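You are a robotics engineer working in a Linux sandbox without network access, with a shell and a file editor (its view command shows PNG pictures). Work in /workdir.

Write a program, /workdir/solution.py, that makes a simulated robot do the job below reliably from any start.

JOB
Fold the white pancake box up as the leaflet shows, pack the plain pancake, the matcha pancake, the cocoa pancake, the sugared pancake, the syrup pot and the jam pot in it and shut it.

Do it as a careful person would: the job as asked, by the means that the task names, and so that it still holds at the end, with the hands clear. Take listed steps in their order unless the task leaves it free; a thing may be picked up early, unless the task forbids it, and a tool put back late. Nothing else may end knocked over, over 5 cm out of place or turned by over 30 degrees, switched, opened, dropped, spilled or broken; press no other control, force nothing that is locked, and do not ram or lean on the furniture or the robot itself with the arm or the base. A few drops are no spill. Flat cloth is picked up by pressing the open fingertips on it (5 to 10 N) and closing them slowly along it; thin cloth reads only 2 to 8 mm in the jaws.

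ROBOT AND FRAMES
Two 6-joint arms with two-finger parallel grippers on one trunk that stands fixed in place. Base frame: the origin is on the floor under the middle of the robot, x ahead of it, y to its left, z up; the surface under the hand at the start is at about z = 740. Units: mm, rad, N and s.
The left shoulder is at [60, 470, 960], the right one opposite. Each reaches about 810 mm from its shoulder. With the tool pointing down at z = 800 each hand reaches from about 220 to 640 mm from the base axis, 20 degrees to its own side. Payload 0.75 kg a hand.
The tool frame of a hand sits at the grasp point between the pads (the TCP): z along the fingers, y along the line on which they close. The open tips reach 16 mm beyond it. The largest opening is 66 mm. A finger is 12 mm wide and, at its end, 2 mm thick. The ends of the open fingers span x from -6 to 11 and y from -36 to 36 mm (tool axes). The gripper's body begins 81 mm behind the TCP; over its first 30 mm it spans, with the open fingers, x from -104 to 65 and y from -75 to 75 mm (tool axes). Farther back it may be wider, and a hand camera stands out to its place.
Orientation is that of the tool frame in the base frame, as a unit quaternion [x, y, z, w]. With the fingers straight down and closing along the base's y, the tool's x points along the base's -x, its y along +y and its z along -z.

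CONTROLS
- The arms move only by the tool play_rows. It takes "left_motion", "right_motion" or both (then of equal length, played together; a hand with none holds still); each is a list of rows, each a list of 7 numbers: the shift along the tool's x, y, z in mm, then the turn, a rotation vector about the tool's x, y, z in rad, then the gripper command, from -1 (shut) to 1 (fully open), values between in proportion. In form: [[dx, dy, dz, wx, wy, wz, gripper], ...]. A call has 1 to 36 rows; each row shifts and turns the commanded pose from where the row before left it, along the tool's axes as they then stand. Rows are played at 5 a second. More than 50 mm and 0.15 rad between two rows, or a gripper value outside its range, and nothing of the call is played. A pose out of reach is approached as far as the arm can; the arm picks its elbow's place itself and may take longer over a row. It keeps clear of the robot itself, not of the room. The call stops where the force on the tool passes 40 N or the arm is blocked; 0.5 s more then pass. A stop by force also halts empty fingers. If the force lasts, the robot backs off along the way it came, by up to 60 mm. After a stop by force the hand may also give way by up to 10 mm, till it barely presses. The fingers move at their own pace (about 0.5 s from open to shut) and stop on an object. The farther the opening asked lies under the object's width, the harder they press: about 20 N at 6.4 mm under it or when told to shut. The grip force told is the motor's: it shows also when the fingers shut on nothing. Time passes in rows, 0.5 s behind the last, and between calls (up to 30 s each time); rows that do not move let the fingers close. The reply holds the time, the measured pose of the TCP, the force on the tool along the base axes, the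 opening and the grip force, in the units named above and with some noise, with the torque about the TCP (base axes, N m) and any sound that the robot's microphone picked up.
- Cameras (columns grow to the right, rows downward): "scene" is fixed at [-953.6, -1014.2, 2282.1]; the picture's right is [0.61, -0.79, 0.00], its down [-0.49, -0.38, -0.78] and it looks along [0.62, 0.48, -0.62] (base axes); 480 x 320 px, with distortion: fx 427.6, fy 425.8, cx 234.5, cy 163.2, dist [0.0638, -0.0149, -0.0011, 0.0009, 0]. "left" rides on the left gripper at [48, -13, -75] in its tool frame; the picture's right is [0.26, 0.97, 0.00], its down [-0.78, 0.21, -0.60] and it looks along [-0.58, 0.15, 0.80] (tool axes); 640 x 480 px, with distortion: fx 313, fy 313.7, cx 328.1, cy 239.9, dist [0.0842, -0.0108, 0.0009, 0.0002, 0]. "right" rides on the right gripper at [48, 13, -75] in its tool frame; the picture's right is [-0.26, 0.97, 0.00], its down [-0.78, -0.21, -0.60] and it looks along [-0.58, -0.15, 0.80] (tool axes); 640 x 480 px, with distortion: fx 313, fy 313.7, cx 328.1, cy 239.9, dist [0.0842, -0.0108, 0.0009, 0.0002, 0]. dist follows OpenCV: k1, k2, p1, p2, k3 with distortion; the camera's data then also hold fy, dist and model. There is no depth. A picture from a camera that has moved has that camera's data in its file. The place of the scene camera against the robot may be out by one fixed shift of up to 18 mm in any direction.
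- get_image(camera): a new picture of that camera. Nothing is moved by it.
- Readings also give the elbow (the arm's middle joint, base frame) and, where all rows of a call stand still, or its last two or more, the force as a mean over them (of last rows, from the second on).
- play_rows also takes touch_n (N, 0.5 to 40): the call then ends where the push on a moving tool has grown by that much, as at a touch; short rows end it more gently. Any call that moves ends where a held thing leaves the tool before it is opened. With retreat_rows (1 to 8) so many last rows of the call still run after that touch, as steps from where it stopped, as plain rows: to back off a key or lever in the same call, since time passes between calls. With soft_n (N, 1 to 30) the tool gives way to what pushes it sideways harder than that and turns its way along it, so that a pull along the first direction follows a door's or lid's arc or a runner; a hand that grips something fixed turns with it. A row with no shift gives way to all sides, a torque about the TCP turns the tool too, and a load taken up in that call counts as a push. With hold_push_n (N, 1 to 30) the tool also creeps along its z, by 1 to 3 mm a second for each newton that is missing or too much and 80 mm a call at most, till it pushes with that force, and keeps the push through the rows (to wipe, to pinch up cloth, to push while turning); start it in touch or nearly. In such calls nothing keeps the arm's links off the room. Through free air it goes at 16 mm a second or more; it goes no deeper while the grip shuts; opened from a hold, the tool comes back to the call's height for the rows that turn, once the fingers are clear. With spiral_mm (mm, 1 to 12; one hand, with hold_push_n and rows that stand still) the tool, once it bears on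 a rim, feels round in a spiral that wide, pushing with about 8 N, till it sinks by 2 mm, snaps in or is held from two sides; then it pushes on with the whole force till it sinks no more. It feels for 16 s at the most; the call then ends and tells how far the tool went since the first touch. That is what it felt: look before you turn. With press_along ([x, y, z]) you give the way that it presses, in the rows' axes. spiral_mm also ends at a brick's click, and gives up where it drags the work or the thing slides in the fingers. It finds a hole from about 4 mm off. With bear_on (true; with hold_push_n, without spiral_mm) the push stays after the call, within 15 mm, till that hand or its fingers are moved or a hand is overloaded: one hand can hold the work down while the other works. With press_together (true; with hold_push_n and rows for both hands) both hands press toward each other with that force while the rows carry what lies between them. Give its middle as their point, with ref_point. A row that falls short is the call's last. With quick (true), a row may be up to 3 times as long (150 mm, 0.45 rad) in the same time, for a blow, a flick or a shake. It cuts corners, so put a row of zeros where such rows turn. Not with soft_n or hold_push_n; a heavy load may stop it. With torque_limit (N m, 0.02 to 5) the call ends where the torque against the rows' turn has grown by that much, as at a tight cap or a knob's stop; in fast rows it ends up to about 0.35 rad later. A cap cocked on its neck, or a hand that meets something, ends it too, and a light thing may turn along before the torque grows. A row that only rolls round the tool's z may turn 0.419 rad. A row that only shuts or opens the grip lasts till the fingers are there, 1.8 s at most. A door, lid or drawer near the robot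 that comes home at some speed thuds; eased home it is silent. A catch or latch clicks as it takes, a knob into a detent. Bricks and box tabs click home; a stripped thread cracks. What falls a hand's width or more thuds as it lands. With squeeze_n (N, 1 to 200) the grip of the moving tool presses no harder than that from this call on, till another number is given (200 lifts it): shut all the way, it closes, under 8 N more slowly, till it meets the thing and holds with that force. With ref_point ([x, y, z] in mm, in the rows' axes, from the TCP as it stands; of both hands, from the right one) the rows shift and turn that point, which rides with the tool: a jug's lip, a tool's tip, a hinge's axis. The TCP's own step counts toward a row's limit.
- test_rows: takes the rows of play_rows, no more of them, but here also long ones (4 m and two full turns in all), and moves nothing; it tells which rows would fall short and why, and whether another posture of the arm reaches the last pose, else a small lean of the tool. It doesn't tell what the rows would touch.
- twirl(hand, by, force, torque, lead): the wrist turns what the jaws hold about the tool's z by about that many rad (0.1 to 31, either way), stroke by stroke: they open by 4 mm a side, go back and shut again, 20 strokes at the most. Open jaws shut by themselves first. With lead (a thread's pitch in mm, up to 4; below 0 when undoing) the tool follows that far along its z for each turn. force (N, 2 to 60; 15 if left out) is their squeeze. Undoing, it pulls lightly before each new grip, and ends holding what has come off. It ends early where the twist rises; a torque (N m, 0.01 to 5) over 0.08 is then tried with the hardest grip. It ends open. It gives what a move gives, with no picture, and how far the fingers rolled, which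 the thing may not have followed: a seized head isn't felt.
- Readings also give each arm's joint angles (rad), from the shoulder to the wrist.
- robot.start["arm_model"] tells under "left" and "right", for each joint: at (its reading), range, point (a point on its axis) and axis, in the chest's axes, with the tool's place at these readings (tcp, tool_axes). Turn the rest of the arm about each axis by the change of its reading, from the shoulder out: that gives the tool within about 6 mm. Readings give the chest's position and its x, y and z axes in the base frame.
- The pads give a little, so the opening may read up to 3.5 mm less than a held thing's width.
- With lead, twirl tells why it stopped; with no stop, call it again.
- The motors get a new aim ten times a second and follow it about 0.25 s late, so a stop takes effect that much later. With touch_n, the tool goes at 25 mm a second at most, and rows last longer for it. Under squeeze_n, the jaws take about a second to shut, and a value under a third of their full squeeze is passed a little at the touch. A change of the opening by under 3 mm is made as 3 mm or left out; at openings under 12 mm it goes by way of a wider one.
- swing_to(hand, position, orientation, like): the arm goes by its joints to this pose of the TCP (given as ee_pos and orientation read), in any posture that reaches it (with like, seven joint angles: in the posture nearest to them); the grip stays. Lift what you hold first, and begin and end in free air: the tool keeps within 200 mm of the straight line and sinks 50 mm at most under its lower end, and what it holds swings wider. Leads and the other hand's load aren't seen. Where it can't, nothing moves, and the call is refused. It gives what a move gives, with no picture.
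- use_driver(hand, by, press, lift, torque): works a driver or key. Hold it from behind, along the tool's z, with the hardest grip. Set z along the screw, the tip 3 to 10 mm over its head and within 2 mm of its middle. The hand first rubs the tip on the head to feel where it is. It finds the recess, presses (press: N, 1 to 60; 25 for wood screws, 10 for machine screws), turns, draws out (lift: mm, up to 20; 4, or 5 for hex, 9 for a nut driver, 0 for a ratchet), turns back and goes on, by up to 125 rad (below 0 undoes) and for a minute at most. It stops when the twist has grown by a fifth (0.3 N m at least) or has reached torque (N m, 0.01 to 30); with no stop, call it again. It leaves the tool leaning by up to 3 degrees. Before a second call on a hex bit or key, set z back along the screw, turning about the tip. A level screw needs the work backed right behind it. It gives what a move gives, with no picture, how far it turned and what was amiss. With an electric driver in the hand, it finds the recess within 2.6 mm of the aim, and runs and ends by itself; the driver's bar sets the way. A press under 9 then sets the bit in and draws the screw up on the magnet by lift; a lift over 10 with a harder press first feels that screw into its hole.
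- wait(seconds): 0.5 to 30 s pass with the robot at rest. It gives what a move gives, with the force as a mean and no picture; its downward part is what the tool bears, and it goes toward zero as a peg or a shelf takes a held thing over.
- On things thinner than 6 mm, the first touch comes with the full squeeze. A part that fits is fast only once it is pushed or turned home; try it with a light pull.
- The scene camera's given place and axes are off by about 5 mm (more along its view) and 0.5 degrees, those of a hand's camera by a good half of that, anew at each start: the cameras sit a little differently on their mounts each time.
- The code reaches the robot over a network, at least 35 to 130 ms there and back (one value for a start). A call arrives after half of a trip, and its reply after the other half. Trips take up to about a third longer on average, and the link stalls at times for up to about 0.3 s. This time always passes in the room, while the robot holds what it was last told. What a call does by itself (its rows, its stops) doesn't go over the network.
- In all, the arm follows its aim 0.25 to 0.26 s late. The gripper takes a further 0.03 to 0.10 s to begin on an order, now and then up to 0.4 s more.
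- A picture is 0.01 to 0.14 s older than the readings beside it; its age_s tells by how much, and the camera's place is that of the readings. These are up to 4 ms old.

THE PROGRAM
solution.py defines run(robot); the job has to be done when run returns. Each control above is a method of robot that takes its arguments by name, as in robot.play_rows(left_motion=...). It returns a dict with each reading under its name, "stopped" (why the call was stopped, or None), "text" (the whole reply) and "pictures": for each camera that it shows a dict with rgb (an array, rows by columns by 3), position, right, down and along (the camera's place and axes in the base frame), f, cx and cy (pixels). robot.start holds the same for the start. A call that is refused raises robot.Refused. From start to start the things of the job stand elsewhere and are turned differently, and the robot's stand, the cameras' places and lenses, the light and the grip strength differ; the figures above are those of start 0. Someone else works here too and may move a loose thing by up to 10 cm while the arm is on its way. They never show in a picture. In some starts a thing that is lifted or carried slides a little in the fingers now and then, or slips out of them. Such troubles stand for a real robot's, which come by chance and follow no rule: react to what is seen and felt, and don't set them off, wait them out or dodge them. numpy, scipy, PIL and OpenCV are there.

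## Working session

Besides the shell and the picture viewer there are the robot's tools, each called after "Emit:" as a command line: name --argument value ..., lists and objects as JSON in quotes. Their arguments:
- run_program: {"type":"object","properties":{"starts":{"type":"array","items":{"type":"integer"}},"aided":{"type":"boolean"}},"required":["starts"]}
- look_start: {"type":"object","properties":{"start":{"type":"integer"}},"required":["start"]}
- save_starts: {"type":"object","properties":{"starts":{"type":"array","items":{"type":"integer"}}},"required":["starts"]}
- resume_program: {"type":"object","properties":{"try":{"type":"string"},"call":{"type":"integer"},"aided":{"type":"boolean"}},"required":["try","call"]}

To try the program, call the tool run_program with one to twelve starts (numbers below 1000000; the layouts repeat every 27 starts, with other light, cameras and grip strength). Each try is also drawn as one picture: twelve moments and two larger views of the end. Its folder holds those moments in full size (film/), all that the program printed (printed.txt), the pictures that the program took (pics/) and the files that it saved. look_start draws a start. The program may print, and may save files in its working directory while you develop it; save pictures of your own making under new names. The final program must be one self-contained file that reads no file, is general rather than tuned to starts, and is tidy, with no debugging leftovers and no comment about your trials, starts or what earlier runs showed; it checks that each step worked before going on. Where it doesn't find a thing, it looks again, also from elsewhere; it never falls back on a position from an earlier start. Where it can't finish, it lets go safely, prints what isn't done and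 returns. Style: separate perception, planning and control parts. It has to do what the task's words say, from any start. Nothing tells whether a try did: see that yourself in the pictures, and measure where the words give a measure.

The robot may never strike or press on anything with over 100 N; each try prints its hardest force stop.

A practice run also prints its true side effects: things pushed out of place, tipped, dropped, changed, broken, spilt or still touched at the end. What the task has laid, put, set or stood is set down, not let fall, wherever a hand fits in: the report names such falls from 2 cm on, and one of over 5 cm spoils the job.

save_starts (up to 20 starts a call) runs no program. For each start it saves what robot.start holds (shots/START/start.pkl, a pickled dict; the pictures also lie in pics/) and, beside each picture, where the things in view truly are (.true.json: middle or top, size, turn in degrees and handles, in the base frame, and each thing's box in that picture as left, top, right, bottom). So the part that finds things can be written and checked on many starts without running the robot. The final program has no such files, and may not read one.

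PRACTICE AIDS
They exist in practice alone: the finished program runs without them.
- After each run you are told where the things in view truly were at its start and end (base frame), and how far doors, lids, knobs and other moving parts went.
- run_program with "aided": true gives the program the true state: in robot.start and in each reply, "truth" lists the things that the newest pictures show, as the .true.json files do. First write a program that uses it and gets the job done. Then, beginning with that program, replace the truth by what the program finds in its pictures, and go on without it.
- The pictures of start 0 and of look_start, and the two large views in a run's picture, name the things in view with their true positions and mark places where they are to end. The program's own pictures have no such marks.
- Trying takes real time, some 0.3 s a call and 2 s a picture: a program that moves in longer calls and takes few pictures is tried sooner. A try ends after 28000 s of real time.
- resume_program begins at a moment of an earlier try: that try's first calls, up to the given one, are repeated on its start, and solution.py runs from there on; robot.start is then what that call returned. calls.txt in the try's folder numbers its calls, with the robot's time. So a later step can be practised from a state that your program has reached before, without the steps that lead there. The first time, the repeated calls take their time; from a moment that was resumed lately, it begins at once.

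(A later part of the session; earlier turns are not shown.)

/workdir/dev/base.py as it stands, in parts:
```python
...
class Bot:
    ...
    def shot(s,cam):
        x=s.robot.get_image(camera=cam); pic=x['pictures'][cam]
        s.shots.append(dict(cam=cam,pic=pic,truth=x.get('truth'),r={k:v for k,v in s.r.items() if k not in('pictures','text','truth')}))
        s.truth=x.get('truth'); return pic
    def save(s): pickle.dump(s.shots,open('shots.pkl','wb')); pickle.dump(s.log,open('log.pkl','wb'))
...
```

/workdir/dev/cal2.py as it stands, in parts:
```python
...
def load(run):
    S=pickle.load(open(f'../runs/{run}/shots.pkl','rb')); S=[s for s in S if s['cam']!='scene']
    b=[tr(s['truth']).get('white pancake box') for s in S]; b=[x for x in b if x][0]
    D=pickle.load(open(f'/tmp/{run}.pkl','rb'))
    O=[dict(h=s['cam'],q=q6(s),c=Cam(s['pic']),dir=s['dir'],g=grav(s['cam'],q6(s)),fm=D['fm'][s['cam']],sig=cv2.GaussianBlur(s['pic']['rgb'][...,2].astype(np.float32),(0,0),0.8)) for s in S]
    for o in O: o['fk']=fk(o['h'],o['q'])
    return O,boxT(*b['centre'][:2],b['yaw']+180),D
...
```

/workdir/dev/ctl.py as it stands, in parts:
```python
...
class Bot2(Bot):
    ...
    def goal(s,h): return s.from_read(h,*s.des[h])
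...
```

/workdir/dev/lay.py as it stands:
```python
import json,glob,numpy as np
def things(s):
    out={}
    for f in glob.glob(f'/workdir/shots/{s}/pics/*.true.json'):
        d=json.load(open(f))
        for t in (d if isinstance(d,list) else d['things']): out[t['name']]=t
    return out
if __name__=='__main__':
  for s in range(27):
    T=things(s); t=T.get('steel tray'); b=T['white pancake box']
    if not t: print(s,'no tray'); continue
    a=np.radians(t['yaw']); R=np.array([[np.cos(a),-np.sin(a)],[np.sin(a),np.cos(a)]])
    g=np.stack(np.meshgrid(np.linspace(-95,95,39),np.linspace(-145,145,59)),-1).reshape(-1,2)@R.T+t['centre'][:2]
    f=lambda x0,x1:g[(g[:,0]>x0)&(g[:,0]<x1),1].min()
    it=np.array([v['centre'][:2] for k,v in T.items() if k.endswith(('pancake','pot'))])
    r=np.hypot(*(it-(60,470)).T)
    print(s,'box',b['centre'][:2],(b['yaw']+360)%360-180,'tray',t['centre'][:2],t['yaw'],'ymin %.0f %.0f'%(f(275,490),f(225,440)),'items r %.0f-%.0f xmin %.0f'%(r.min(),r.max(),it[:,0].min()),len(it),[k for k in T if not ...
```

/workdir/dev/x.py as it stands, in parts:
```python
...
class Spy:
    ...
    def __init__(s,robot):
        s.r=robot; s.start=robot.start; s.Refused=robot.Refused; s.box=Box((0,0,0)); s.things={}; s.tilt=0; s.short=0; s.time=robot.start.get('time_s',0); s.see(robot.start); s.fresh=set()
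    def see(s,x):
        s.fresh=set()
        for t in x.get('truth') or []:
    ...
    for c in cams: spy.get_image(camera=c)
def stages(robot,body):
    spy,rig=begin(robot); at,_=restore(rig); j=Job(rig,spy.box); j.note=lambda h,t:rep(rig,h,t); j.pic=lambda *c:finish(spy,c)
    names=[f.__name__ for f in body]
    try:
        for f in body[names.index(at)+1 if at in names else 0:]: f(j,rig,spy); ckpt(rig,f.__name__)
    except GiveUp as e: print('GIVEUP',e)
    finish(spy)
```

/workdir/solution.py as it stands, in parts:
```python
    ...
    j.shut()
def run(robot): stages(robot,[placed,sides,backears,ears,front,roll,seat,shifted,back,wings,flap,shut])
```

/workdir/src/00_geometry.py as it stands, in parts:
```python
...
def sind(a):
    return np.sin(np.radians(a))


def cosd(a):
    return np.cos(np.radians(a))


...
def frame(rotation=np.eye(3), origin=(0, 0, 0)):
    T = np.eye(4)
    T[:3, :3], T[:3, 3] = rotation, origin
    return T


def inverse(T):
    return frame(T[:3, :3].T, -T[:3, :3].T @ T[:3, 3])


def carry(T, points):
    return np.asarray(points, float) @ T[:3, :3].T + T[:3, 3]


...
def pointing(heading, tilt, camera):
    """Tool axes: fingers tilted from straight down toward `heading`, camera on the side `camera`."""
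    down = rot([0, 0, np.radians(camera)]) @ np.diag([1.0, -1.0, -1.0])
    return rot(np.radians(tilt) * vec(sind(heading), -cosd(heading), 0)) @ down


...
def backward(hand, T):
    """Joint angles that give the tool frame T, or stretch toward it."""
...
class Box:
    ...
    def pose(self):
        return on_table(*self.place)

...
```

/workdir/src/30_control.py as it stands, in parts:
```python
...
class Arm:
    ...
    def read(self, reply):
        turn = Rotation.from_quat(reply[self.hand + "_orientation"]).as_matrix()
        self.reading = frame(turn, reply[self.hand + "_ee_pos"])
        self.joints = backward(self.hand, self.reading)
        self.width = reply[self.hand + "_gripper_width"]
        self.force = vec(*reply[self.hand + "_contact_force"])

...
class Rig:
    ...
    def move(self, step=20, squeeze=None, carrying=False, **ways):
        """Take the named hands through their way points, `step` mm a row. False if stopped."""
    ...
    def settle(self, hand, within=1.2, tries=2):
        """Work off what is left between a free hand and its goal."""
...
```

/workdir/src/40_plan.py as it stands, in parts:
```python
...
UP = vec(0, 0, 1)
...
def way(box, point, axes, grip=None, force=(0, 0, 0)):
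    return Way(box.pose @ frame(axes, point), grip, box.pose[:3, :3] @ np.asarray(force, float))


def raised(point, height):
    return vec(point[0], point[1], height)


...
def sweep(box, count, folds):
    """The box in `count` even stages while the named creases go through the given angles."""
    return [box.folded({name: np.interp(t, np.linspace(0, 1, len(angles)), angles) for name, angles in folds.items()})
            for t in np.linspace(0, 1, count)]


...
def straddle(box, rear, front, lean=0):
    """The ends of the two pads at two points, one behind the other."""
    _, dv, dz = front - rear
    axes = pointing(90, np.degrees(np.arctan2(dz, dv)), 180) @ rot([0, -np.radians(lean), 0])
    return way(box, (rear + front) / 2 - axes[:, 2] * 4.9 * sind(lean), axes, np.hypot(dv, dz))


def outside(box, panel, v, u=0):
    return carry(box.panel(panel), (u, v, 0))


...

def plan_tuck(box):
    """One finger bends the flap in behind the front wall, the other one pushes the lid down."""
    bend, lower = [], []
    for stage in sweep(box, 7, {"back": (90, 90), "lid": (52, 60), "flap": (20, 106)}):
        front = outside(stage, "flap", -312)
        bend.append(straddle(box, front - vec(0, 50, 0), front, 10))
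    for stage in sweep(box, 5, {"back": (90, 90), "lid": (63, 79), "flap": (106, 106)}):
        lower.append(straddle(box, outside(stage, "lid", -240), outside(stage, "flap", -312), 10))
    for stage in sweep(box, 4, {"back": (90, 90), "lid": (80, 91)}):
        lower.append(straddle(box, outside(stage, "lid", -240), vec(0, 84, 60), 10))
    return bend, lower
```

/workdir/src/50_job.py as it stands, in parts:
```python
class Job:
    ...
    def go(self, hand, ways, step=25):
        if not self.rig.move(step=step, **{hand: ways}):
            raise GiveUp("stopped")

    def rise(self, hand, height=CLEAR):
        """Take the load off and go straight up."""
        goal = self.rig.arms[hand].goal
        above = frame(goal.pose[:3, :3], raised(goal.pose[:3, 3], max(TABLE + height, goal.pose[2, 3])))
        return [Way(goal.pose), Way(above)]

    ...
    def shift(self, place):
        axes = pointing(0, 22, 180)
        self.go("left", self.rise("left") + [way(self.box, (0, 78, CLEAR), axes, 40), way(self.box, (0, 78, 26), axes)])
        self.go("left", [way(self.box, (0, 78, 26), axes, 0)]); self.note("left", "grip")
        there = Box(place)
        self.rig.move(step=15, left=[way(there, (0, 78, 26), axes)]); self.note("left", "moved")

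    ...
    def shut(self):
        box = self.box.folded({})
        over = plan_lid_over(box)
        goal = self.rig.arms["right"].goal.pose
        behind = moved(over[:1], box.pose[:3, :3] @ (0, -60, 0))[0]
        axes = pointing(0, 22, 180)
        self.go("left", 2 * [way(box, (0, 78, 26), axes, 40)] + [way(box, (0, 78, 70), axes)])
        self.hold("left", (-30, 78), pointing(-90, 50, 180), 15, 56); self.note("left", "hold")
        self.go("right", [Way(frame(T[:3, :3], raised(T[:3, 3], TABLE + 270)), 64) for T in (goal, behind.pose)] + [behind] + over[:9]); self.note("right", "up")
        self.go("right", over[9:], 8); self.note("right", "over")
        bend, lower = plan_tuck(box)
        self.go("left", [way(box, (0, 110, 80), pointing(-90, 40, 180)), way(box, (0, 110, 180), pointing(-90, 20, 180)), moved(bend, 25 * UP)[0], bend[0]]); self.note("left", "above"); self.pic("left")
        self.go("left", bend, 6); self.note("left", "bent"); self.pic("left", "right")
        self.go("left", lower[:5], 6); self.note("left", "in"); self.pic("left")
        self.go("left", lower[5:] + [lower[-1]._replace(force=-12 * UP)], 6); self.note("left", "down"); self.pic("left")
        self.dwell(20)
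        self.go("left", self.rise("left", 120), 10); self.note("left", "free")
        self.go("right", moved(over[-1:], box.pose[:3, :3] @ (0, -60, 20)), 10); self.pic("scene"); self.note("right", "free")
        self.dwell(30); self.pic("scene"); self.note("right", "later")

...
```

View /tmp/a.png

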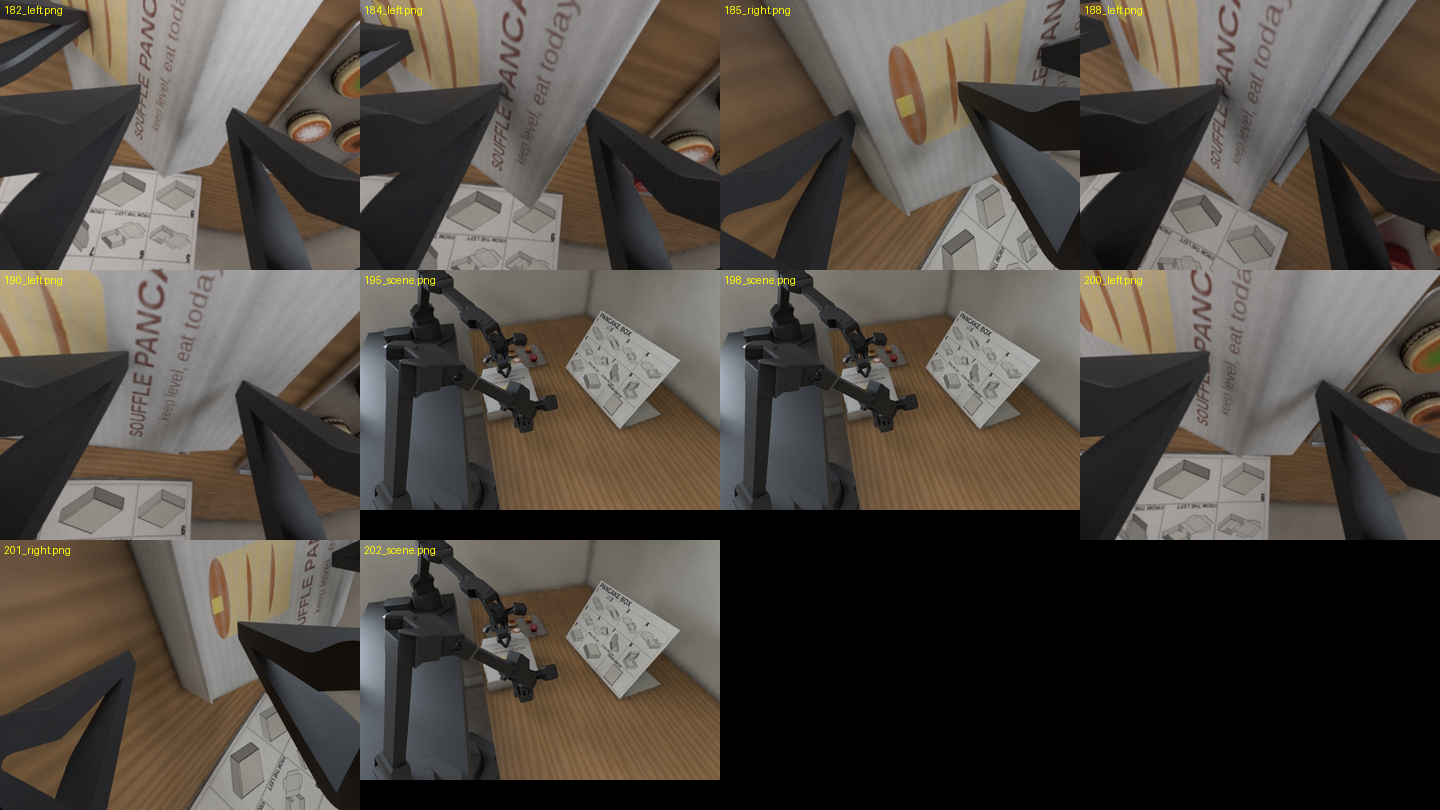

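```bash
cd /workdir; python3 - <<'P'
s=open('src/40_plan.py').read()
a=s.index('def plan_tuck')
s=s[:a]+'''def plan_tuck(box):
    """One finger bends the flap in behind the front wall, the other one pushes the lid down."""
    bend, lower, press = [], [], []
    for stage in sweep(box, 7, {"back": (90, 90), "lid": (52, 53, 60), "flap": (15, 65, 115)}):
        front = outside(stage, "flap", -318)
        bend.append(straddle(box, front - vec(0, 60, min(0, -(stage.folds["flap"] - 65) / 4)), front, 10))
    for stage in sweep(box, 5, {"back": (90, 90), "lid": (63, 76), "flap": (115, 115)}):
        lower.append(straddle(box, outside(stage, "lid", -230) + 4 * UP, outside(stage, "flap", -318), 10))
    for stage, v in zip(sweep(box, 4, {"back": (90, 90), "lid": (79, 91)}), (72, 78, 80, 80)):
        press.append(straddle(box, outside(stage, "lid", -235), vec(0, v, 61), 10))
    return bend, lower, press
'''
open('src/40_plan.py','w').write(s)
s=open('src/50_job.py').read()
s=s.replace("bend, lower = plan_tuck(box)","bend, lower, press = plan_tuck(box)\n        push = box.pose[:3, :3] @ (0, -5, 0)")
s=s.replace('self.go("left", bend, 6);','''self.go("left", bend[:5], 6)
        self.rig.move(step=6, left=[w._replace(force=push) for w in bend[5:]], right=[over[-1]._replace(force=-push * k) for k in (0.3, 0.6, 1)]);''')
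s=s.replace('self.go("left", lower[:5], 6)','self.go("left", [w._replace(force=push) for w in lower], 6)')
s=s.replace('self.go("left", lower[5:] + [lower[-1]._replace(force=-12 * UP)], 6)','self.rig.move(step=6, left=press + [press[-1]._replace(force=-12 * UP)], right=over[-1:])')
open('src/50_job.py','w').write(s)
P
```

```text
(no output)
```

Emit:
resume_program --try "048_start5" --call 129 --aided true

```text
start 5: the program ran to its end; ended at 568 s after 26 calls; force stops 0; side effects: none; picture: runs/050_start5/film.png
truly, at the start (base frame, mm): white pancake box middle [424.0, -85.0, 741.0], turned -174.0 degrees; plain pancake middle [354.0, 323.0, 756.0], turned 93.0 degrees; white pancake box inside top [424.0, -87.0, 743.0], turned -174.0 degrees; matcha pancake middle [358.0, 237.0, 756.0], turned 173.0 degrees; cocoa pancake middle [444.0, 327.0, 756.0], turned -107.0 degrees; sugared pancake middle [448.0, 242.0, 756.0], turned -27.0 degrees; syrup pot middle [533.0, 332.0, 756.0], turned -87.0 degrees; jam pot middle [538.0, 246.0, 756.0], turned -87.0 degrees; steel tray middle [448.0, 285.0, 746.0], turned -87.0 degrees; white pancake box right front ear middle [286.0, 8.0, 741.0], turned to -0.0 degrees (shut 90.0, open 0.0); white pancake box right side middle [297.0, -99.0, 741.0], turned to 0.0 degrees (shut 90.0, open 0.0); white pancake box front wall middle [413.0, 22.0, 741.0], turned to -0.0 degrees (shut 90.0, open 0.0); white pancake box wall top middle [410.0, 52.0, 741.0], turned to -0.0 degrees (shut 90.0, open 0.0); white pancake box inner wall middle [407.0, 81.0, 741.0], turned to -0.0 degrees (shut 90.0, open 0.0); white pancake box right back ear middle [308.0, -206.0, 741.0], turned to 0.0 degrees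 (shut 90.0, open 0.0); white pancake box back wall middle [436.0, -193.0, 741.0], turned to -0.0 degrees (shut 90.0, open 0.0)
truly, at the end (base frame, mm): white pancake box middle [360.0, -9.0, 742.0], turned -179.0 degrees; plain pancake middle [354.0, 323.0, 756.0], turned 93.0 degrees; white pancake box inside top [360.0, -10.0, 743.0], turned -179.0 degrees; matcha pancake middle [358.0, 237.0, 756.0], turned 173.0 degrees; cocoa pancake middle [444.0, 327.0, 756.0], turned -107.0 degrees; sugared pancake middle [448.0, 242.0, 756.0], turned -27.0 degrees; syrup pot middle [533.0, 332.0, 756.0], turned -87.0 degrees; jam pot middle [538.0, 246.0, 756.0], turned -87.0 degrees; white pancake box back wall middle [362.0, -91.0, 768.0], turned to 89.0 degrees (shut 90.0, open 0.0); white pancake box wall top middle [359.0, 70.0, 795.0], turned to 88.9 degrees (shut 90.0, open 0.0); white pancake box lid middle [360.0, -14.0, 792.0], turned to 93.0 degrees (shut 90.0, open 0.0); white pancake box inner wall middle [359.0, 66.0, 769.0], turned to 90.3 degrees (shut 90.0, open 0.0); white pancake box lid flap middle [359.0, 62.0, 767.0], turned to 87.1 degrees (shut 90.0, open 0.0); white pancake box front wall middle [359.0, 73.0, 768.0], turned to 89.5 degrees (shut 90.0, open 0.0); white pancake box right lid wing middle [262.0, -14.0, 771.0], turned to 88.0 degrees (shut 90.0, open 0.0); white pancake box left lid wing middle [458.0, -10.0, 771.0], turned to 88.0 degrees (shut 90.0, open 0.0)
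truly, parts that move: white pancake box right front ear turns from 90 (shut) to 0 (open) degrees: -0 at the start, -0 to -0 on the way, -0 at the end; white pancake box right side turns from 90 (shut) to 0 (open) degrees: 0 at the start, 0 to 89.5 on the way, 89.5 at the end; white pancake box front wall turns from 90 (shut) to 0 (open) degrees: -0 at the start, -0 to 89.9 on the way, 89.5 at the end; white pancake box wall top turns from 90 (shut) to 0 (open) degrees: -0 at the start, -0 to 89.8 on the way, 88.9 at the end; white pancake box inner wall turns from 90 (shut) to 0 (open) degrees: -0 at the start, -0 to 90.7 on the way, 90.3 at the end; white pancake box right back ear turns from 90 (shut) to 0 (open) degrees: 0 at the start, 0 to 0 on the way, 0 at the end; white pancake box back wall turns from 90 (shut) to 0 (open) degrees: -0 at the start, -0 to 90.5 on the way, 89 at the end; white pancake box lid flap turns from 90 (shut) to 0 (open) degrees: 57.6 at the start, 57.5 to 124.2 on the way, 87.1 at the end
```

```bash
cd /workdir; Q=1 dev/lg 4 360 10
```

```text
/workdir/runs/050_start5
hold l [-30 78 58] e [0.1 -0.3 -0.5] F [4 -4 12] w0 [360 -17 1] back 37 lid 22 flap 58 nw 86 fw 86
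up r [0 -73 74] e [0.2 1.6 2.1] F [0 -1 1] w64 [360 -17 1] back 87 lid 34 flap 58? nw 86 fw 86
over r [0 -61 63] e [0.7 -1.5 0.4] F [1 -2 0] w64 [360 -17 1] back 90 lid 53 flap 58 nw 87 fw 87
above l [-0 35 163] e [-0.8 0.5 0.1] F [-1 2 0] w60 [360 -16 1] back 90 lid 52 flap 58 nw 87 fw 87
bent l [3 25 108] e [-3.5 -5.8 3.2] F [3 -2 1] w60 [357 -17 2] back 90 lid 56 flap 121 nw 87 fw 87
in l [3 35 73] e [-4.6 -8.3 4.8] F [1 -1 2] w56 [357 -15 2] back 90 lid 69 flap 124 nw 88 fw 88
down l [-1 41 59] e [-0.2 0.3 -1.7] F [4 -6 9] w61 [361 -9 1] back 90 lid 92 flap 88 nw 88 fw 88
free l [-0 41 120] e [-0.3 0.3 0.6] F [-0 1 -1] w61 [360 -9 1] back 89 lid 93 flap 87 nw 88 fw 88
free r [-0 -129 83] e [-0.4 -2 0.4] F [-2 -1 -1] w64 [360 -9 1] back 89 lid 93 flap 87 nw 88 fw 88
later r [-0 -129 83] e [2.3 -0.6 2.9] F [-0 0 -0] w64 [360 -9 1] back 89 lid 93 flap 87 nw 88 fw 88
CKPT shut 567.6 call 152
```

```bash
cd /workdir; cp solution.py dev/stub_main.py; python3 - <<'P'
from PIL import Image, ImageDraw
W=Image.new('RGB',(6*280,5*187))
for s in range(27):
    im=Image.open(f'shots/{s}/pics/000_scene.png').convert('RGB').resize((280,187),Image.LANCZOS); ImageDraw.Draw(im).text((3,3),str(s),fill=(255,255,0)); W.paste(im,(s%6*280,s//6*187))
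W.save('/tmp/a.png')
W=Image.new('RGB',(9*186,6*140))
for s in range(27):
  for k,c in enumerate(('left','right')):
    im=Image.open(f'shots/{s}/pics/000_{c}.png').convert('RGB').resize((186,140),Image.LANCZOS); ImageDraw.Draw(im).text((3,3),str(s),fill=(255,255,0)); W.paste(im,(s%9*186,(s//9*2+k)*140))
W.save('/tmp/b.png')
P
python3 dev/lay.py | cut -c1-130
```

```text
0 box [356.0, -38.0] 17.0 tray [398.0, 305.0] 76.0 ymin 185 197 items r 282-476 xmin 302 6 []
1 box [429.0, -114.0] -17.0 tray [402.0, 256.0] 88.0 ymin 158 160 items r 306-505 xmin 313 6 []
2 box [415.0, -110.0] -15.0 tray [420.0, 277.0] -35.0 ymin 104 104 items r 365-469 xmin 332 6 []
3 box [466.0, -124.0] 0.0 tray [390.0, 232.0] 170.0 ymin 73 76 items r 335-487 xmin 331 6 []
4 no tray
5 box [424.0, -85.0] 6.0 tray [448.0, 285.0] -87.0 ymin 183 183 items r 329-528 xmin 354 6 []
6 box [363.0, -101.0] -2.0 tray [445.0, 327.0] 59.0 ymin 191 220 items r 317-510 xmin 347 6 []
7 box [350.0, -173.0] 16.0 tray [453.0, 287.0] 46.0 ymin 121 170 items r 336-534 xmin 359 6 []
8 box [459.0, -165.0] 10.0 tray [511.0, 292.0] 69.0 ymin 200 218 items r 398-579 xmin 413 6 []
9 box [374.0, -129.0] -19.0 tray [409.0, 260.0] 95.0 ymin 153 153 items r 312-508 xmin 318 6 []
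10 box [447.0, -142.0] 16.0 tray [390.0, 271.0] -71.0 ymin 134 134 items r 296-476 xmin 289 6 []
11 no tray
12 no tray
13 box [469.0, -175.0] -13.0 tray [386.0, 265.0] -22.0 ymin 95 95 items r 337-452 xmin 312 6 []
14 box [434.0, -145.0] 33.0 tray [420.0, 240.0] 159.0 ymin 71 78 items r 377-493 xmin 348 6 []
15 no tray
16 box [341.0, -123.0] -13.0 tray [389.0, 316.0] -162.0 ymin 149 149 items r 272-456 xmin 320 6 []
17 box [412.0, -64.0] 27.0 tray [385.0, 310.0] -178.0 ymin 162 162 items r 288-446 xmin 339 6 []
18 box [346.0, -86.0] -11.0 tray [532.0, 275.0] 58.0 ymin 192 221 items r 418-610 xmin 435 6 []
19 box [352.0, -153.0] 2.0 tray [388.0, 287.0] 115.0 ymin 140 140 items r 293-466 xmin 290 6 []
20 box [389.0, -113.0] 23.0 tray [412.0, 312.0] 7.0 ymin 157 157 items r 309-474 xmin 360 6 []
21 box [423.0, -127.0] 13.0 tray [404.0, 243.0] -75.0 ymin 114 114 items r 321-504 xmin 304 6 []
22 no tray
23 no tray
24 no tray
25 box [470.0, -176.0] 12.0 tray [411.0, 258.0] 12.0 ymin 96 96 items r 320-506 xmin 351 6 []
26 box [421.0, -189.0] -38.0 tray [415.0, 250.0] -103.0 ymin 136 147 items r 317-515 xmin 315 6 []
```

View /tmp/a.png

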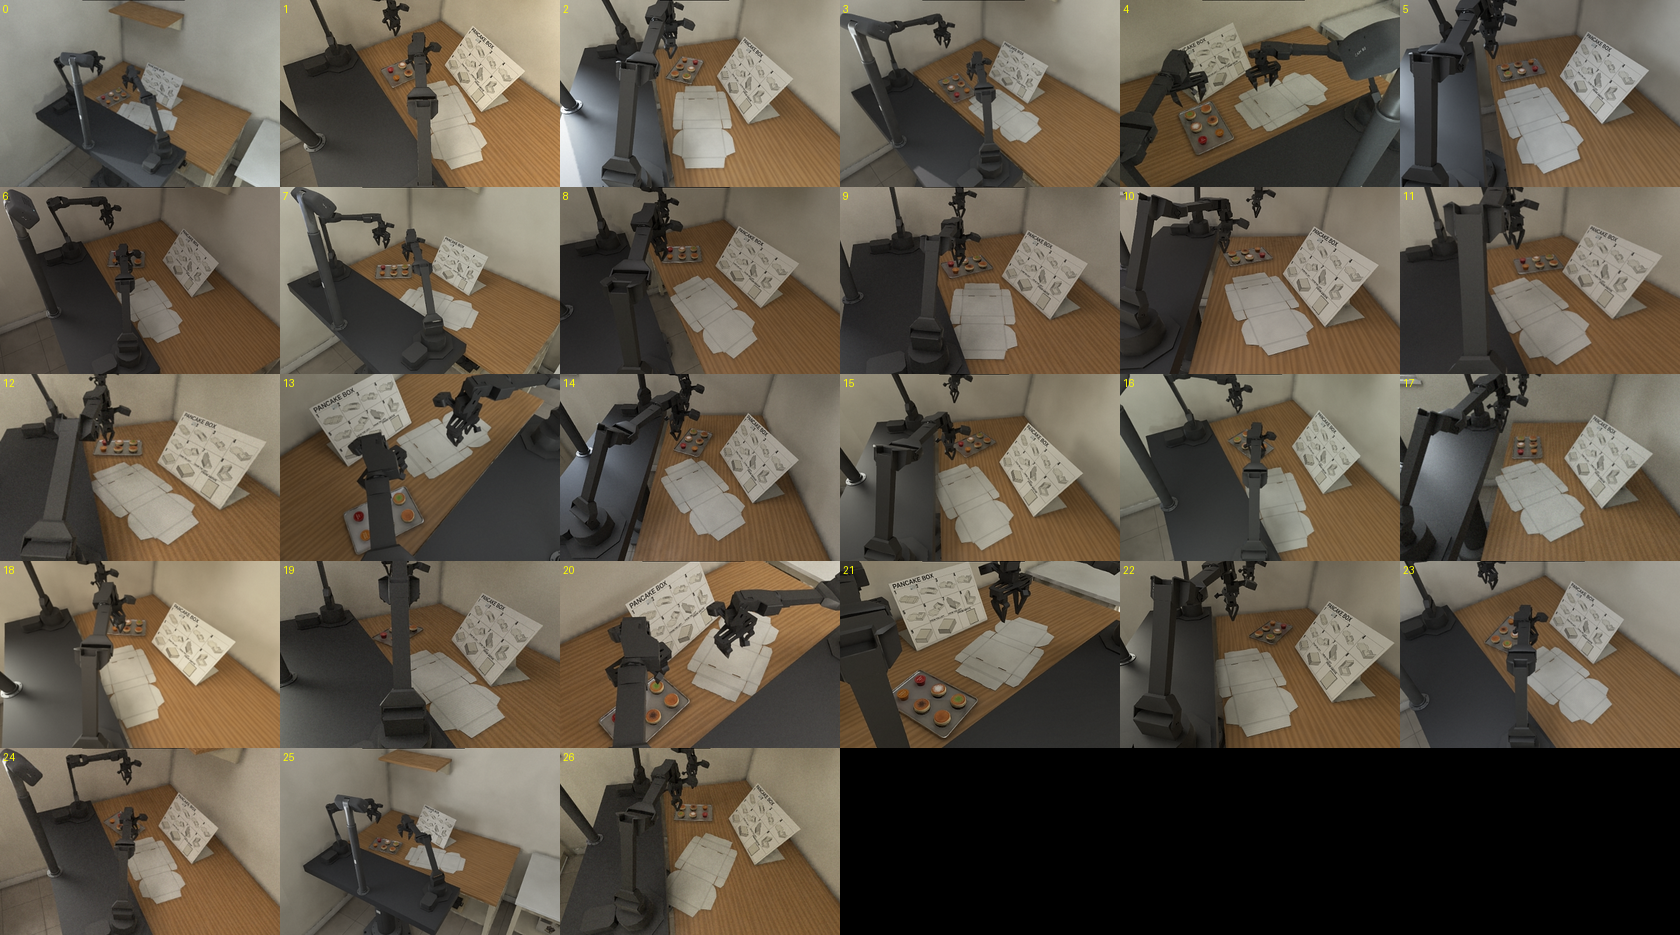

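View /tmp/b.png

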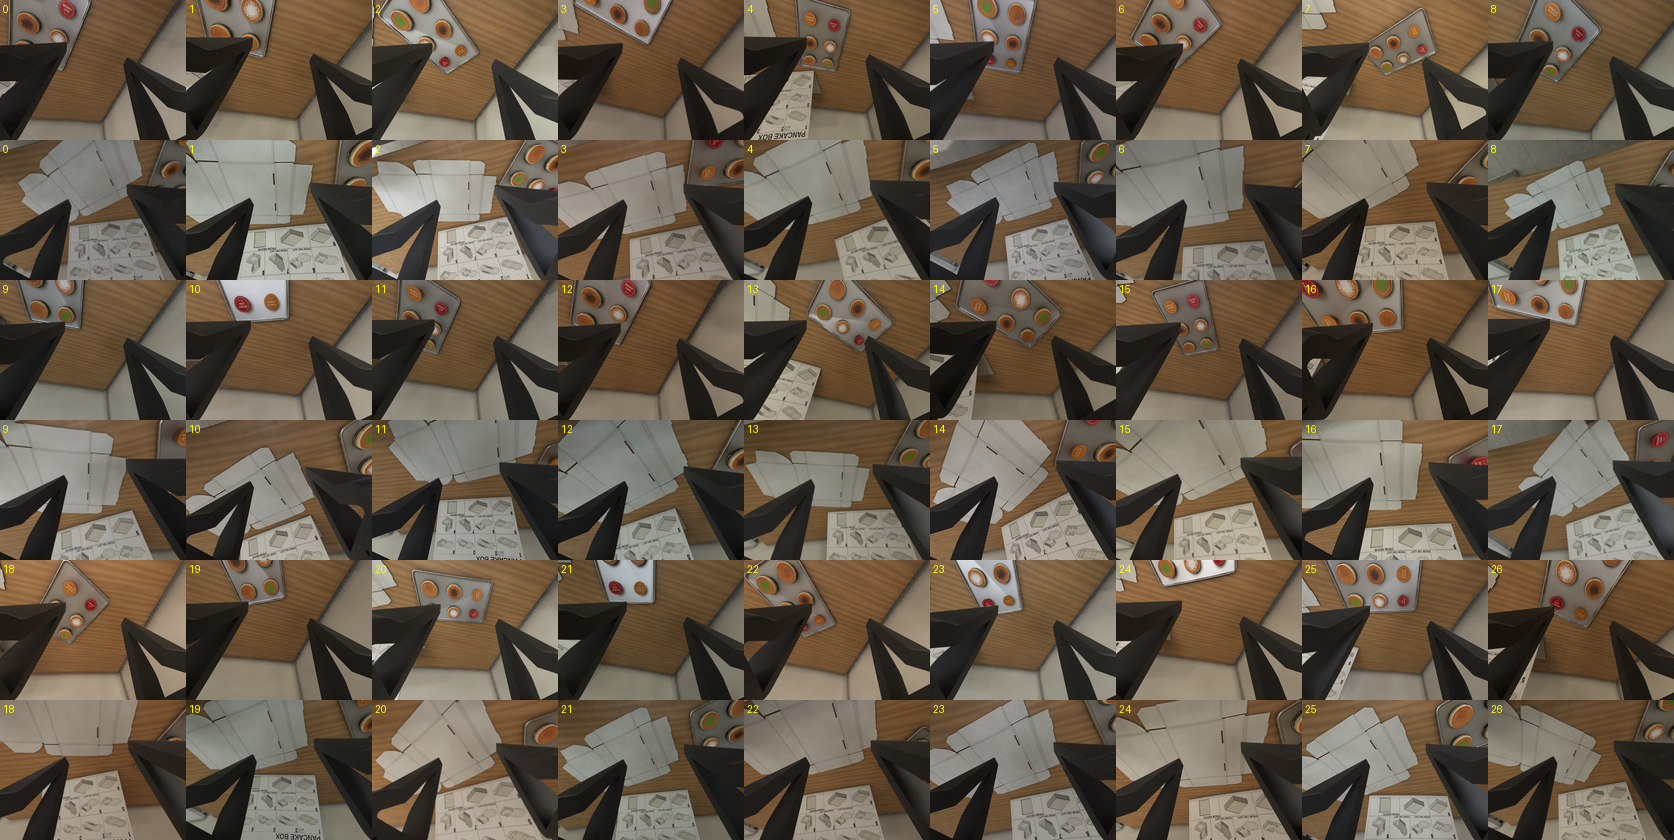

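```bash
cd /workdir; cat >> src/40_plan.py <<'P'


def ease(hand, tip):
    """Degrees that the arm has to spare at this fingertip frame, to its stops and to a straight wrist."""
    q = np.degrees(backward(hand, tip @ inverse(TIP)))
    return min(3 * (80 - q[1]), q[2] - 15, 170 - abs(q[3]), q[4] - 10, 124 - q[4], 170 - abs(q[5]))


PLACES = {"pot": [(0, -33), (0, 29)], "pancake": [(58, -33), (-58, -33), (58, 29), (-58, 29)]}
GRASP = 8.0  # height of the fingertips over the foot of what they carry


def plan_carry(box, foot, place):
    """Fingertip frames from a thing over the front wall to its place, turning about the vertical only."""
    start, end = foot + GRASP * UP, carry(box.pose, (*place, CARD + GRASP))
    last = box.place[2] - 45

    def path(first):
        stations = [(start, first)]
        stations += [(raised(start + t * (end - start), TABLE + 66 + GRASP), first + t * (last - first))
                     for t in np.linspace(0, 1, 9)]
        return [frame(pointing(heading, 18, heading + 180), point + 2.5 * vec(cosd(heading), sind(heading), 0))
                for point, heading in stations + [(end, last)]]

    turns = sorted(range(-90, 121, 15), key=abs)
    return max((path(last + turn) for turn in turns), key=lambda poses: min(12, *(ease("left", T) for T in poses)))
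P
cat >> src/50_job.py <<'P'

    def pack(self, foot, place):
        poses = plan_carry(self.box, foot, place)
        self.go("left", self.rise("left") + [Way(poses[1], OPEN)]); self.rig.settle("left"); self.shot("left", "pick")
        self.go("left", [Way(poses[0])], 8); self.note("left", "down")
        self.rig.move(squeeze=3, left=4 * [Way(poses[0], 0)]); self.note("left", "grip %.1f" % self.rig.reply["left_grasp_force"])
        self.rig.move(carrying=True, step=15, left=[Way(T) for T in poses[1:-1]]); self.rig.settle("left"); self.note("left", "over"); self.shot("left", "held")
        self.rig.move(carrying=True, step=6, left=[Way(poses[-1])]); self.note("left", "set")
        self.go("left", 2 * [Way(poses[-1], min(OPEN, self.rig.arms["left"].width + 10))] + [Way(poses[-2])], 10); self.shot("left", "placed")
P
python3 - <<'P'
s=open('dev/x.py').read()
s=s.replace("def stages(","""def shot(rig,h,tag):
    spy=rig.robot; pic=spy.get_image(camera=h)['pictures'][h]
    with open('views.pkl','ab') as f: pickle.dump(dict(hand=h,tag=tag,pic=pic,joints=rig.arms[h].joints,reading=rig.arms[h].reading,width=rig.arms[h].width,error=rig.arms[h].error,place=spy.box.place,folds=dict(spy.box.folds),things=dict(spy.things)),f)
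def stages(""").replace("j.pic=lambda","j.shot=lambda h,t:shot(rig,h,t); j.pic=lambda")
open('dev/x.py','w').write(s)
s=open('solution.py').read()
s=s.replace("flap,shut]","flap,packed,shut]").replace("def run(","""def packed(j,rig,spy):
    axes = pointing(0, 22, 180)
    g=rig.arms['right'].goal.pose
    j.go('right',j.rise('right',270)+[way(j.box,(0,-330,270),pointing(90,30,180))])
    j.go("left", 2 * [way(j.box, (0, 78, 26), axes, 40)] + [way(j.box, (0, 78, 95), axes)])
    for n,p in zip(['syrup pot','jam pot','plain pancake','matcha pancake','cocoa pancake','sugared pancake'],PLACES['pot']+PLACES['pancake']):
        t=spy.things[n]; j.pack(vec(*t['centre'][:2],t['foot_top_z'][0]),p); print(n,p,carry(inverse(spy.box.pose),spy.things[n]['centre']),spy.things[n]['tilt'])
    rig.move(squeeze=200,left=j.rise('left'))
def run(""")
open('solution.py','w').write(s)
s=open('src/50_job.py').read()
s=s.replace('''        axes = pointing(0, 22, 180)
        self.go("left", 2 * [way(box, (0, 78, 26), axes, 40)] + [way(box, (0, 78, 70), axes)])
''','')
open('src/50_job.py','w').write(s)
s=open('dev/x.py').read()
s=s.replace("s.see(robot.start); s.fresh=set()","s.see(robot.start); s.fresh=set()\n        if s.time>1:\n            import lay; s.things={**lay.things(5),**s.things}")
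open('dev/x.py','w').write(s)
P
sed -n 1,40p runs/024_start5/solution.py; ls -la --time-style=full-iso runs/024_start*/{solution.py,shots.pkl}
```

```text
import sys; sys.path.insert(0,'/workdir/dev')
from ctl import *
def run(robot):
    Z={h:(np.zeros(3),np.zeros(3)) for h in SH}
    b=Bot2(robot,T5,Z); b.track(); c=b.T[0].copy(); b.T=(V(0,0,740),np.eye(3)); b.rep=lambda *a:None
    rng=np.random.default_rng(1)
    PARK={'left':V(300,450,260),'right':V(300,-500,260)}
    for h in ('right','left'):
        n=0
        while n<28:
            p=V(rng.uniform(280,520),c[1]+(rng.uniform(-300,150) if h=='right' else rng.uniform(-50,220)),rng.uniform(110,250))
            a0=np.degrees(np.arctan2(p[1]-SH[h][1],p[0]-60)); az=a0+rng.uniform(-100,100); tilt=rng.uniform(0,45)
            R=tool(az,tilt,az-a0+rng.uniform(-140,140))
            d,q=ik(h,*b.to_read(h,p,R))
            if d>590 or d<260 or q[4]>2.0 or q[4]<0.3 or abs(q[5])>2.8: continue
            n+=1
            q0=ik(h,*b.des[h])[1]; k=int(max(abs(q-q0))/0.1)+2
            b.run({h:[b.from_read(h,*fk(h,q0+(q-q0)*t)[:2])+(66,) for t in np.linspace(0,1,k)[1:]]})
            b.r=robot.wait(seconds=0.7)
            b.shot(h); b.shots[-1]['dir']=b.dir[h].copy()
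        q0=ik(h,*b.des[h])[1]; q=ik(h,*b.to_read(h,PARK[h],DOWN))[1]
        b.run({h:[b.from_read(h,*fk(h,q0+(q-q0)*t)[:2])+(66,) for t in np.linspace(0,1,30)[1:]]})
    b.shot('scene')
    b.save()
-rw-r--r-- 1 agent agent 52329145 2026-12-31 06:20:29.502292478 +0000 runs/024_start1/shots.pkl
-rw-r--r-- 1 agent agent     1280 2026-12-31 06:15:42.794286797 +0000 runs/024_start1/solution.py
-rw-r--r-- 1 agent agent 52329661 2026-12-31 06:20:21.314292179 +0000 runs/024_start5/shots.pkl
-rw-r--r-- 1 agent agent     1280 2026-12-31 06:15:42.414499669 +0000 runs/024_start5/solution.py
```

Emit:
resume_program --try "048_start5" --call 129 --aided true

```text
start 5: the program ran to its end; ended at 737 s after 100 calls; force stops 0; side effects: none; picture: runs/051_start5/film.png
truly, at the start (base frame, mm): white pancake box middle [424.0, -85.0, 741.0], turned -174.0 degrees; plain pancake middle [354.0, 323.0, 756.0], turned 93.0 degrees; white pancake box inside top [424.0, -87.0, 743.0], turned -174.0 degrees; matcha pancake middle [358.0, 237.0, 756.0], turned 173.0 degrees; cocoa pancake middle [444.0, 327.0, 756.0], turned -107.0 degrees; sugared pancake middle [448.0, 242.0, 756.0], turned -27.0 degrees; syrup pot middle [533.0, 332.0, 756.0], turned -87.0 degrees; jam pot middle [538.0, 246.0, 756.0], turned -87.0 degrees; steel tray middle [448.0, 285.0, 746.0], turned -87.0 degrees; white pancake box right front ear middle [286.0, 8.0, 741.0], turned to -0.0 degrees (shut 90.0, open 0.0); white pancake box right side middle [297.0, -99.0, 741.0], turned to 0.0 degrees (shut 90.0, open 0.0); white pancake box front wall middle [413.0, 22.0, 741.0], turned to -0.0 degrees (shut 90.0, open 0.0); white pancake box wall top middle [410.0, 52.0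, 741.0], turned to -0.0 degrees (shut 90.0, open 0.0); white pancake box inner wall middle [407.0, 81.0, 741.0], turned to -0.0 degrees (shut 90.0, open 0.0); white pancake box right back ear middle [308.0, -206.0, 741.0], turned to 0.0 degrees (shut 90.0, open 0.0); white pancake box back wall middle [436.0, -193.0, 741.0], turned to -0.0 degrees (shut 90.0, open 0.0)
truly, at the end (base frame, mm): white pancake box middle [353.0, 2.0, 741.0], turned -180.0 degrees; white pancake box inside top [353.0, 0.0, 743.0], turned -180.0 degrees; white pancake box back wall middle [353.0, -80.0, 768.0], turned to 89.2 degrees (shut 90.0, open 0.0); white pancake box wall top middle [353.0, 80.0, 795.0], turned to 88.9 degrees (shut 90.0, open 0.0); white pancake box lid middle [353.0, -4.0, 792.0], turned to 92.8 degrees (shut 90.0, open 0.0); white pancake box inner wall middle [353.0, 76.0, 769.0], turned to 90.4 degrees (shut 90.0, open 0.0); white pancake box lid flap middle [353.0, 73.0, 767.0], turned to 87.3 degrees (shut 90.0, open 0.0); white pancake box front wall middle [353.0, 84.0, 768.0], turned to 89.5 degrees (shut 90.0, open 0.0); white pancake box left lid wing middle [451.0, -1.0, 771.0], turned to 88.0 degrees (shut 90.0, open 0.0); white pancake box left side middle [455.0, 2.0, 768.0], turned to 89.5 degrees (shut 90.0, open 0.0); white pancake box right side middle [251.0, 2.0, 768.0], turned to 89.6 degrees (shut 90.0, open 0.0); steel tray middle [448.0, 285.0, 746.0], turned -87.0 degrees; leaflet middle [789.0, -56.0, 873.0], turned -84.0 degrees
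truly, parts that move: white pancake box right front ear turns from 90 (shut) to 0 (open) degrees: -0 at the start, -0 to -0 on the way, -0 at the end; white pancake box right side turns from 90 (shut) to 0 (open) degrees: 0 at the start, 0 to 89.6 on the way, 89.6 at the end; white pancake box front wall turns from 90 (shut) to 0 (open) degrees: -0 at the start, -0 to 89.9 on the way, 89.5 at the end; white pancake box wall top turns from 90 (shut) to 0 (open) degrees: -0 at the start, -0 to 89.8 on the way, 88.9 at the end; white pancake box inner wall turns from 90 (shut) to 0 (open) degrees: -0 at the start, -0 to 90.7 on the way, 90.4 at the end; white pancake box right back ear turns from 90 (shut) to 0 (open) degrees: 0 at the start, 0 to 90.1 on the way, 90.1 at the end; white pancake box back wall turns from 90 (shut) to 0 (open) degrees: -0 at the start, -0 to 90.5 on the way, 89.2 at the end; white pancake box lid flap turns from 90 (shut) to 0 (open) degrees: 57.6 at the start, 57.4 to 125.7 on the way, 87.3 at the end
```

```bash
cd /workdir; Q=1 dev/lg 6 270 28 | sed 's/back 37?* lid 22?* flap 58?*//; s/[nf]w 86//g'
```

```text
/workdir/runs/051_start5
down l [181 344 12] e [-1.7 0.3 1.6] F [-3 -1 -0] w66 [360 -17 1]   
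grip 2.9 l [181 344 12] e [0.4 -0.1 3.1] F [-1 1 0] w40 [360 -17 1]   
over l [2 -35 74] e [-0.3 0.1 0.9] F [-0 2 -0] w40 [360 -17 1]   
 ! stopped in row 13 (left hand): the held thing left the tool; the commanded pose is now the measured one
set l [1 -34 11] e [0 0 -0.1] F [2 -4 -1] w38 [360 -17 1]   
syrup pot (0, -33) [-1.5 -31 15] 0
down l [184 258 12] e [0.6 -0.3 0.8] F [-3 1 -0] w66 [360 -17 1]   
grip 4.0 l [184 258 12] e [1.3 -1.7 2.2] F [-3 1 -1] w39 [360 -17 1]   
over l [2 27 74] e [-0.2 0.5 1.1] F [-0 1 -1] w39 [360 -17 1]   
set l [2 27 11] e [-1.1 -2.3 5.2] F [-2 2 1] w39 [360 -17 1] back 38 lid 22? flap 58 
jam pot (0, 29) [-3 26 15] 0
down l [-7 333 12] e [-2.1 -0.4 1.7] F [-2 1 -0] w66 [362 -12 0] back 38 lid 21 flap 58  
grip 4.1 l [-7 333 12] e [-1.2 -0.4 2] F [-0 -0 -0] w49 [362 -12 0] back 38 lid 21 flap 58  
over l [60 -35 74] e [0.5 -0.7 -0.3] F [-4 6 -0] w49 [362 -12 0] back 38 lid 21 flap 58? 
set l [60 -35 11] e [-0.2 -1.3 4.4] F [-3 5 0] w49 [362 -12 0] back 38 lid 21 flap 58  
plain pancake (58, -33) [58 -34 15] 0
down l [-3 247 12] e [-0.8 0.5 0.6] F [0 -1 -0] w66 [362 -12 0] back 38 lid 21 flap 58 
grip 2.5 l [-3 247 12] e [-0.1 0.6 0.6] F [0 0 1] w51 [362 -12 0] back 38 lid 21 flap 58 
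over l [-56 -35 74] e [-0.3 1 -1.2] F [-0 4 -1] w51 [362 -12 0] back 38 lid 21 flap 58?  
set l [-53 -35 11] e [1.3 -1.9 9] F [-3 6 1] w51 [359 -13 -1] back 38 lid 21 flap 58?  
matcha pancake (-58, -33) [-50 -32 15] 0
down l [90 340 12] e [-2.7 -0.7 1.2] F [-2 1 0] w66 [355 -15 0] back 37 lid 21 flap 58  
grip 3.2 l [90 340 12] e [-1.6 -0.8 1.8] F [-1 0 -1] w51 [355 -15 0] back 37 lid 21 flap 58  
over l [60 27 74] e [0.2 -0.3 0.4] F [1 -1 -1] w51 [355 -15 0] back 38 lid 21? flap 58 
set l [60 27 11] e [0.3 -4.7 8.3] F [-1 -1 2] w50 [355 -15 0] back 38 lid 21? flap 58 
cocoa pancake (58, 29) [57 22 15] 0
down l [93 250 12] e [-1.6 0.3 1.2] F [-3 1 -1] w66 [357 -10 0] back 37 lid 20 flap 58  
grip 2.4 l [93 250 12] e [-1 0.7 1.4] F [-1 0 0] w51 [357 -10 0] back 37 lid 20 flap 58  
over l [-56 27 74] e [0.1 -0.1 0.5] F [0 0 -0] w51 [357 -10 0] back 38 lid 20 flap 58  
set l [-56 27 11] e [2.8 -2.7 10.3] F [1 -0 4] w48 [357 -10 0] back 38 lid 20? flap 58 
sugared pancake (-58, 29) [-51 23 15] 0
CKPT packed 647.1 call 205
hold l [-30 78 58] e [-1.3 0.8 -0.4] F [1 -2 11] w0 [354 -6 0] back 38? lid 20? flap 58 
up r [0 -73 74] e [1.6 -0.1 1.9] F [0 -1 0] w64 [354 -6 0] back 86 lid 34 flap 58? 
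over r [0 -61 63] e [1.7 0.2 0.2] F [-1 -1 1] w64 [354 -6 0] back 90 lid 54 flap 57 
above l [-0 36 163] e [2.1 0.9 -0.2] F [2 -5 0] w60 [354 -6 0] back 90 lid 54 flap 57 nw 87 fw 87
bent l [2 23 108] e [-2.4 -6.1 5] F [0 4 2] w60 [352 -4 0] back 90 lid 56 flap 123 nw 87 fw 87
in l [3 33 73] e [-4.4 -7.6 5] F [-1 2 1] w55 [351 -2 0] back 90 lid 68 flap 126 nw 88 fw 88
down l [1 42 59] e [-1.1 -0.8 -1.7] F [3 -4 7] w62 [353 1 0] back 90 lid 92 flap 88 nw 88 fw 88
free l [1 41 120] e [-0.3 -0.1 -0.3] F [3 -5 1] w61 [353 2 0] back 89 lid 93 flap 87 nw 88 fw 88
free r [1 -129 83] e [0.9 1 0.9] F [1 2 -1] w64 [353 2 0] back 89 lid 93 flap 87 fw 88
later r [1 -129 83] e [1.1 0.8 2] F [-1 1 -1] w64 [353 2 0] back 89 lid 93 flap 87 fw 88
CKPT shut 736.6 call 226
```

```bash
cd /workdir; cp solution.py dev/stub_main.py; python3 - <<'P'
import pickle
from PIL import Image
V=[]
with open('runs/051_start5/views.pkl','rb') as f:
    while True:
        try: V.append(pickle.load(f))
        except EOFError: break
sel=[0,6,9,1,10,17]
W=Image.new('RGB',(3*560,2*420))
for i,k in enumerate(sel): W.paste(Image.fromarray(V[k]['pic']['rgb']).resize((560,420),Image.LANCZOS),(i%3*560,i//3*420))
W.save('/tmp/a.png'); print({k:v for k,v in V[0]['pic'].items() if k!='rgb'})
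P
```

```text
{'position': array([476.3, 372.7, 887.2]), 'right': array([ 0.4938,  0.8643, -0.0957]), 'down': array([ 0.5526, -0.227 ,  0.8019]), 'along': array([ 0.6714, -0.4488, -0.5897]), 'f': 313.0, 'cx': 328.1, 'cy': 239.9, 'fy': 313.7, 'dist': array([ 0.0842, -0.0108,  0.0009,  0.0002,  0.    ]), 'model': 'radial', 'age_s': 0.096}
```

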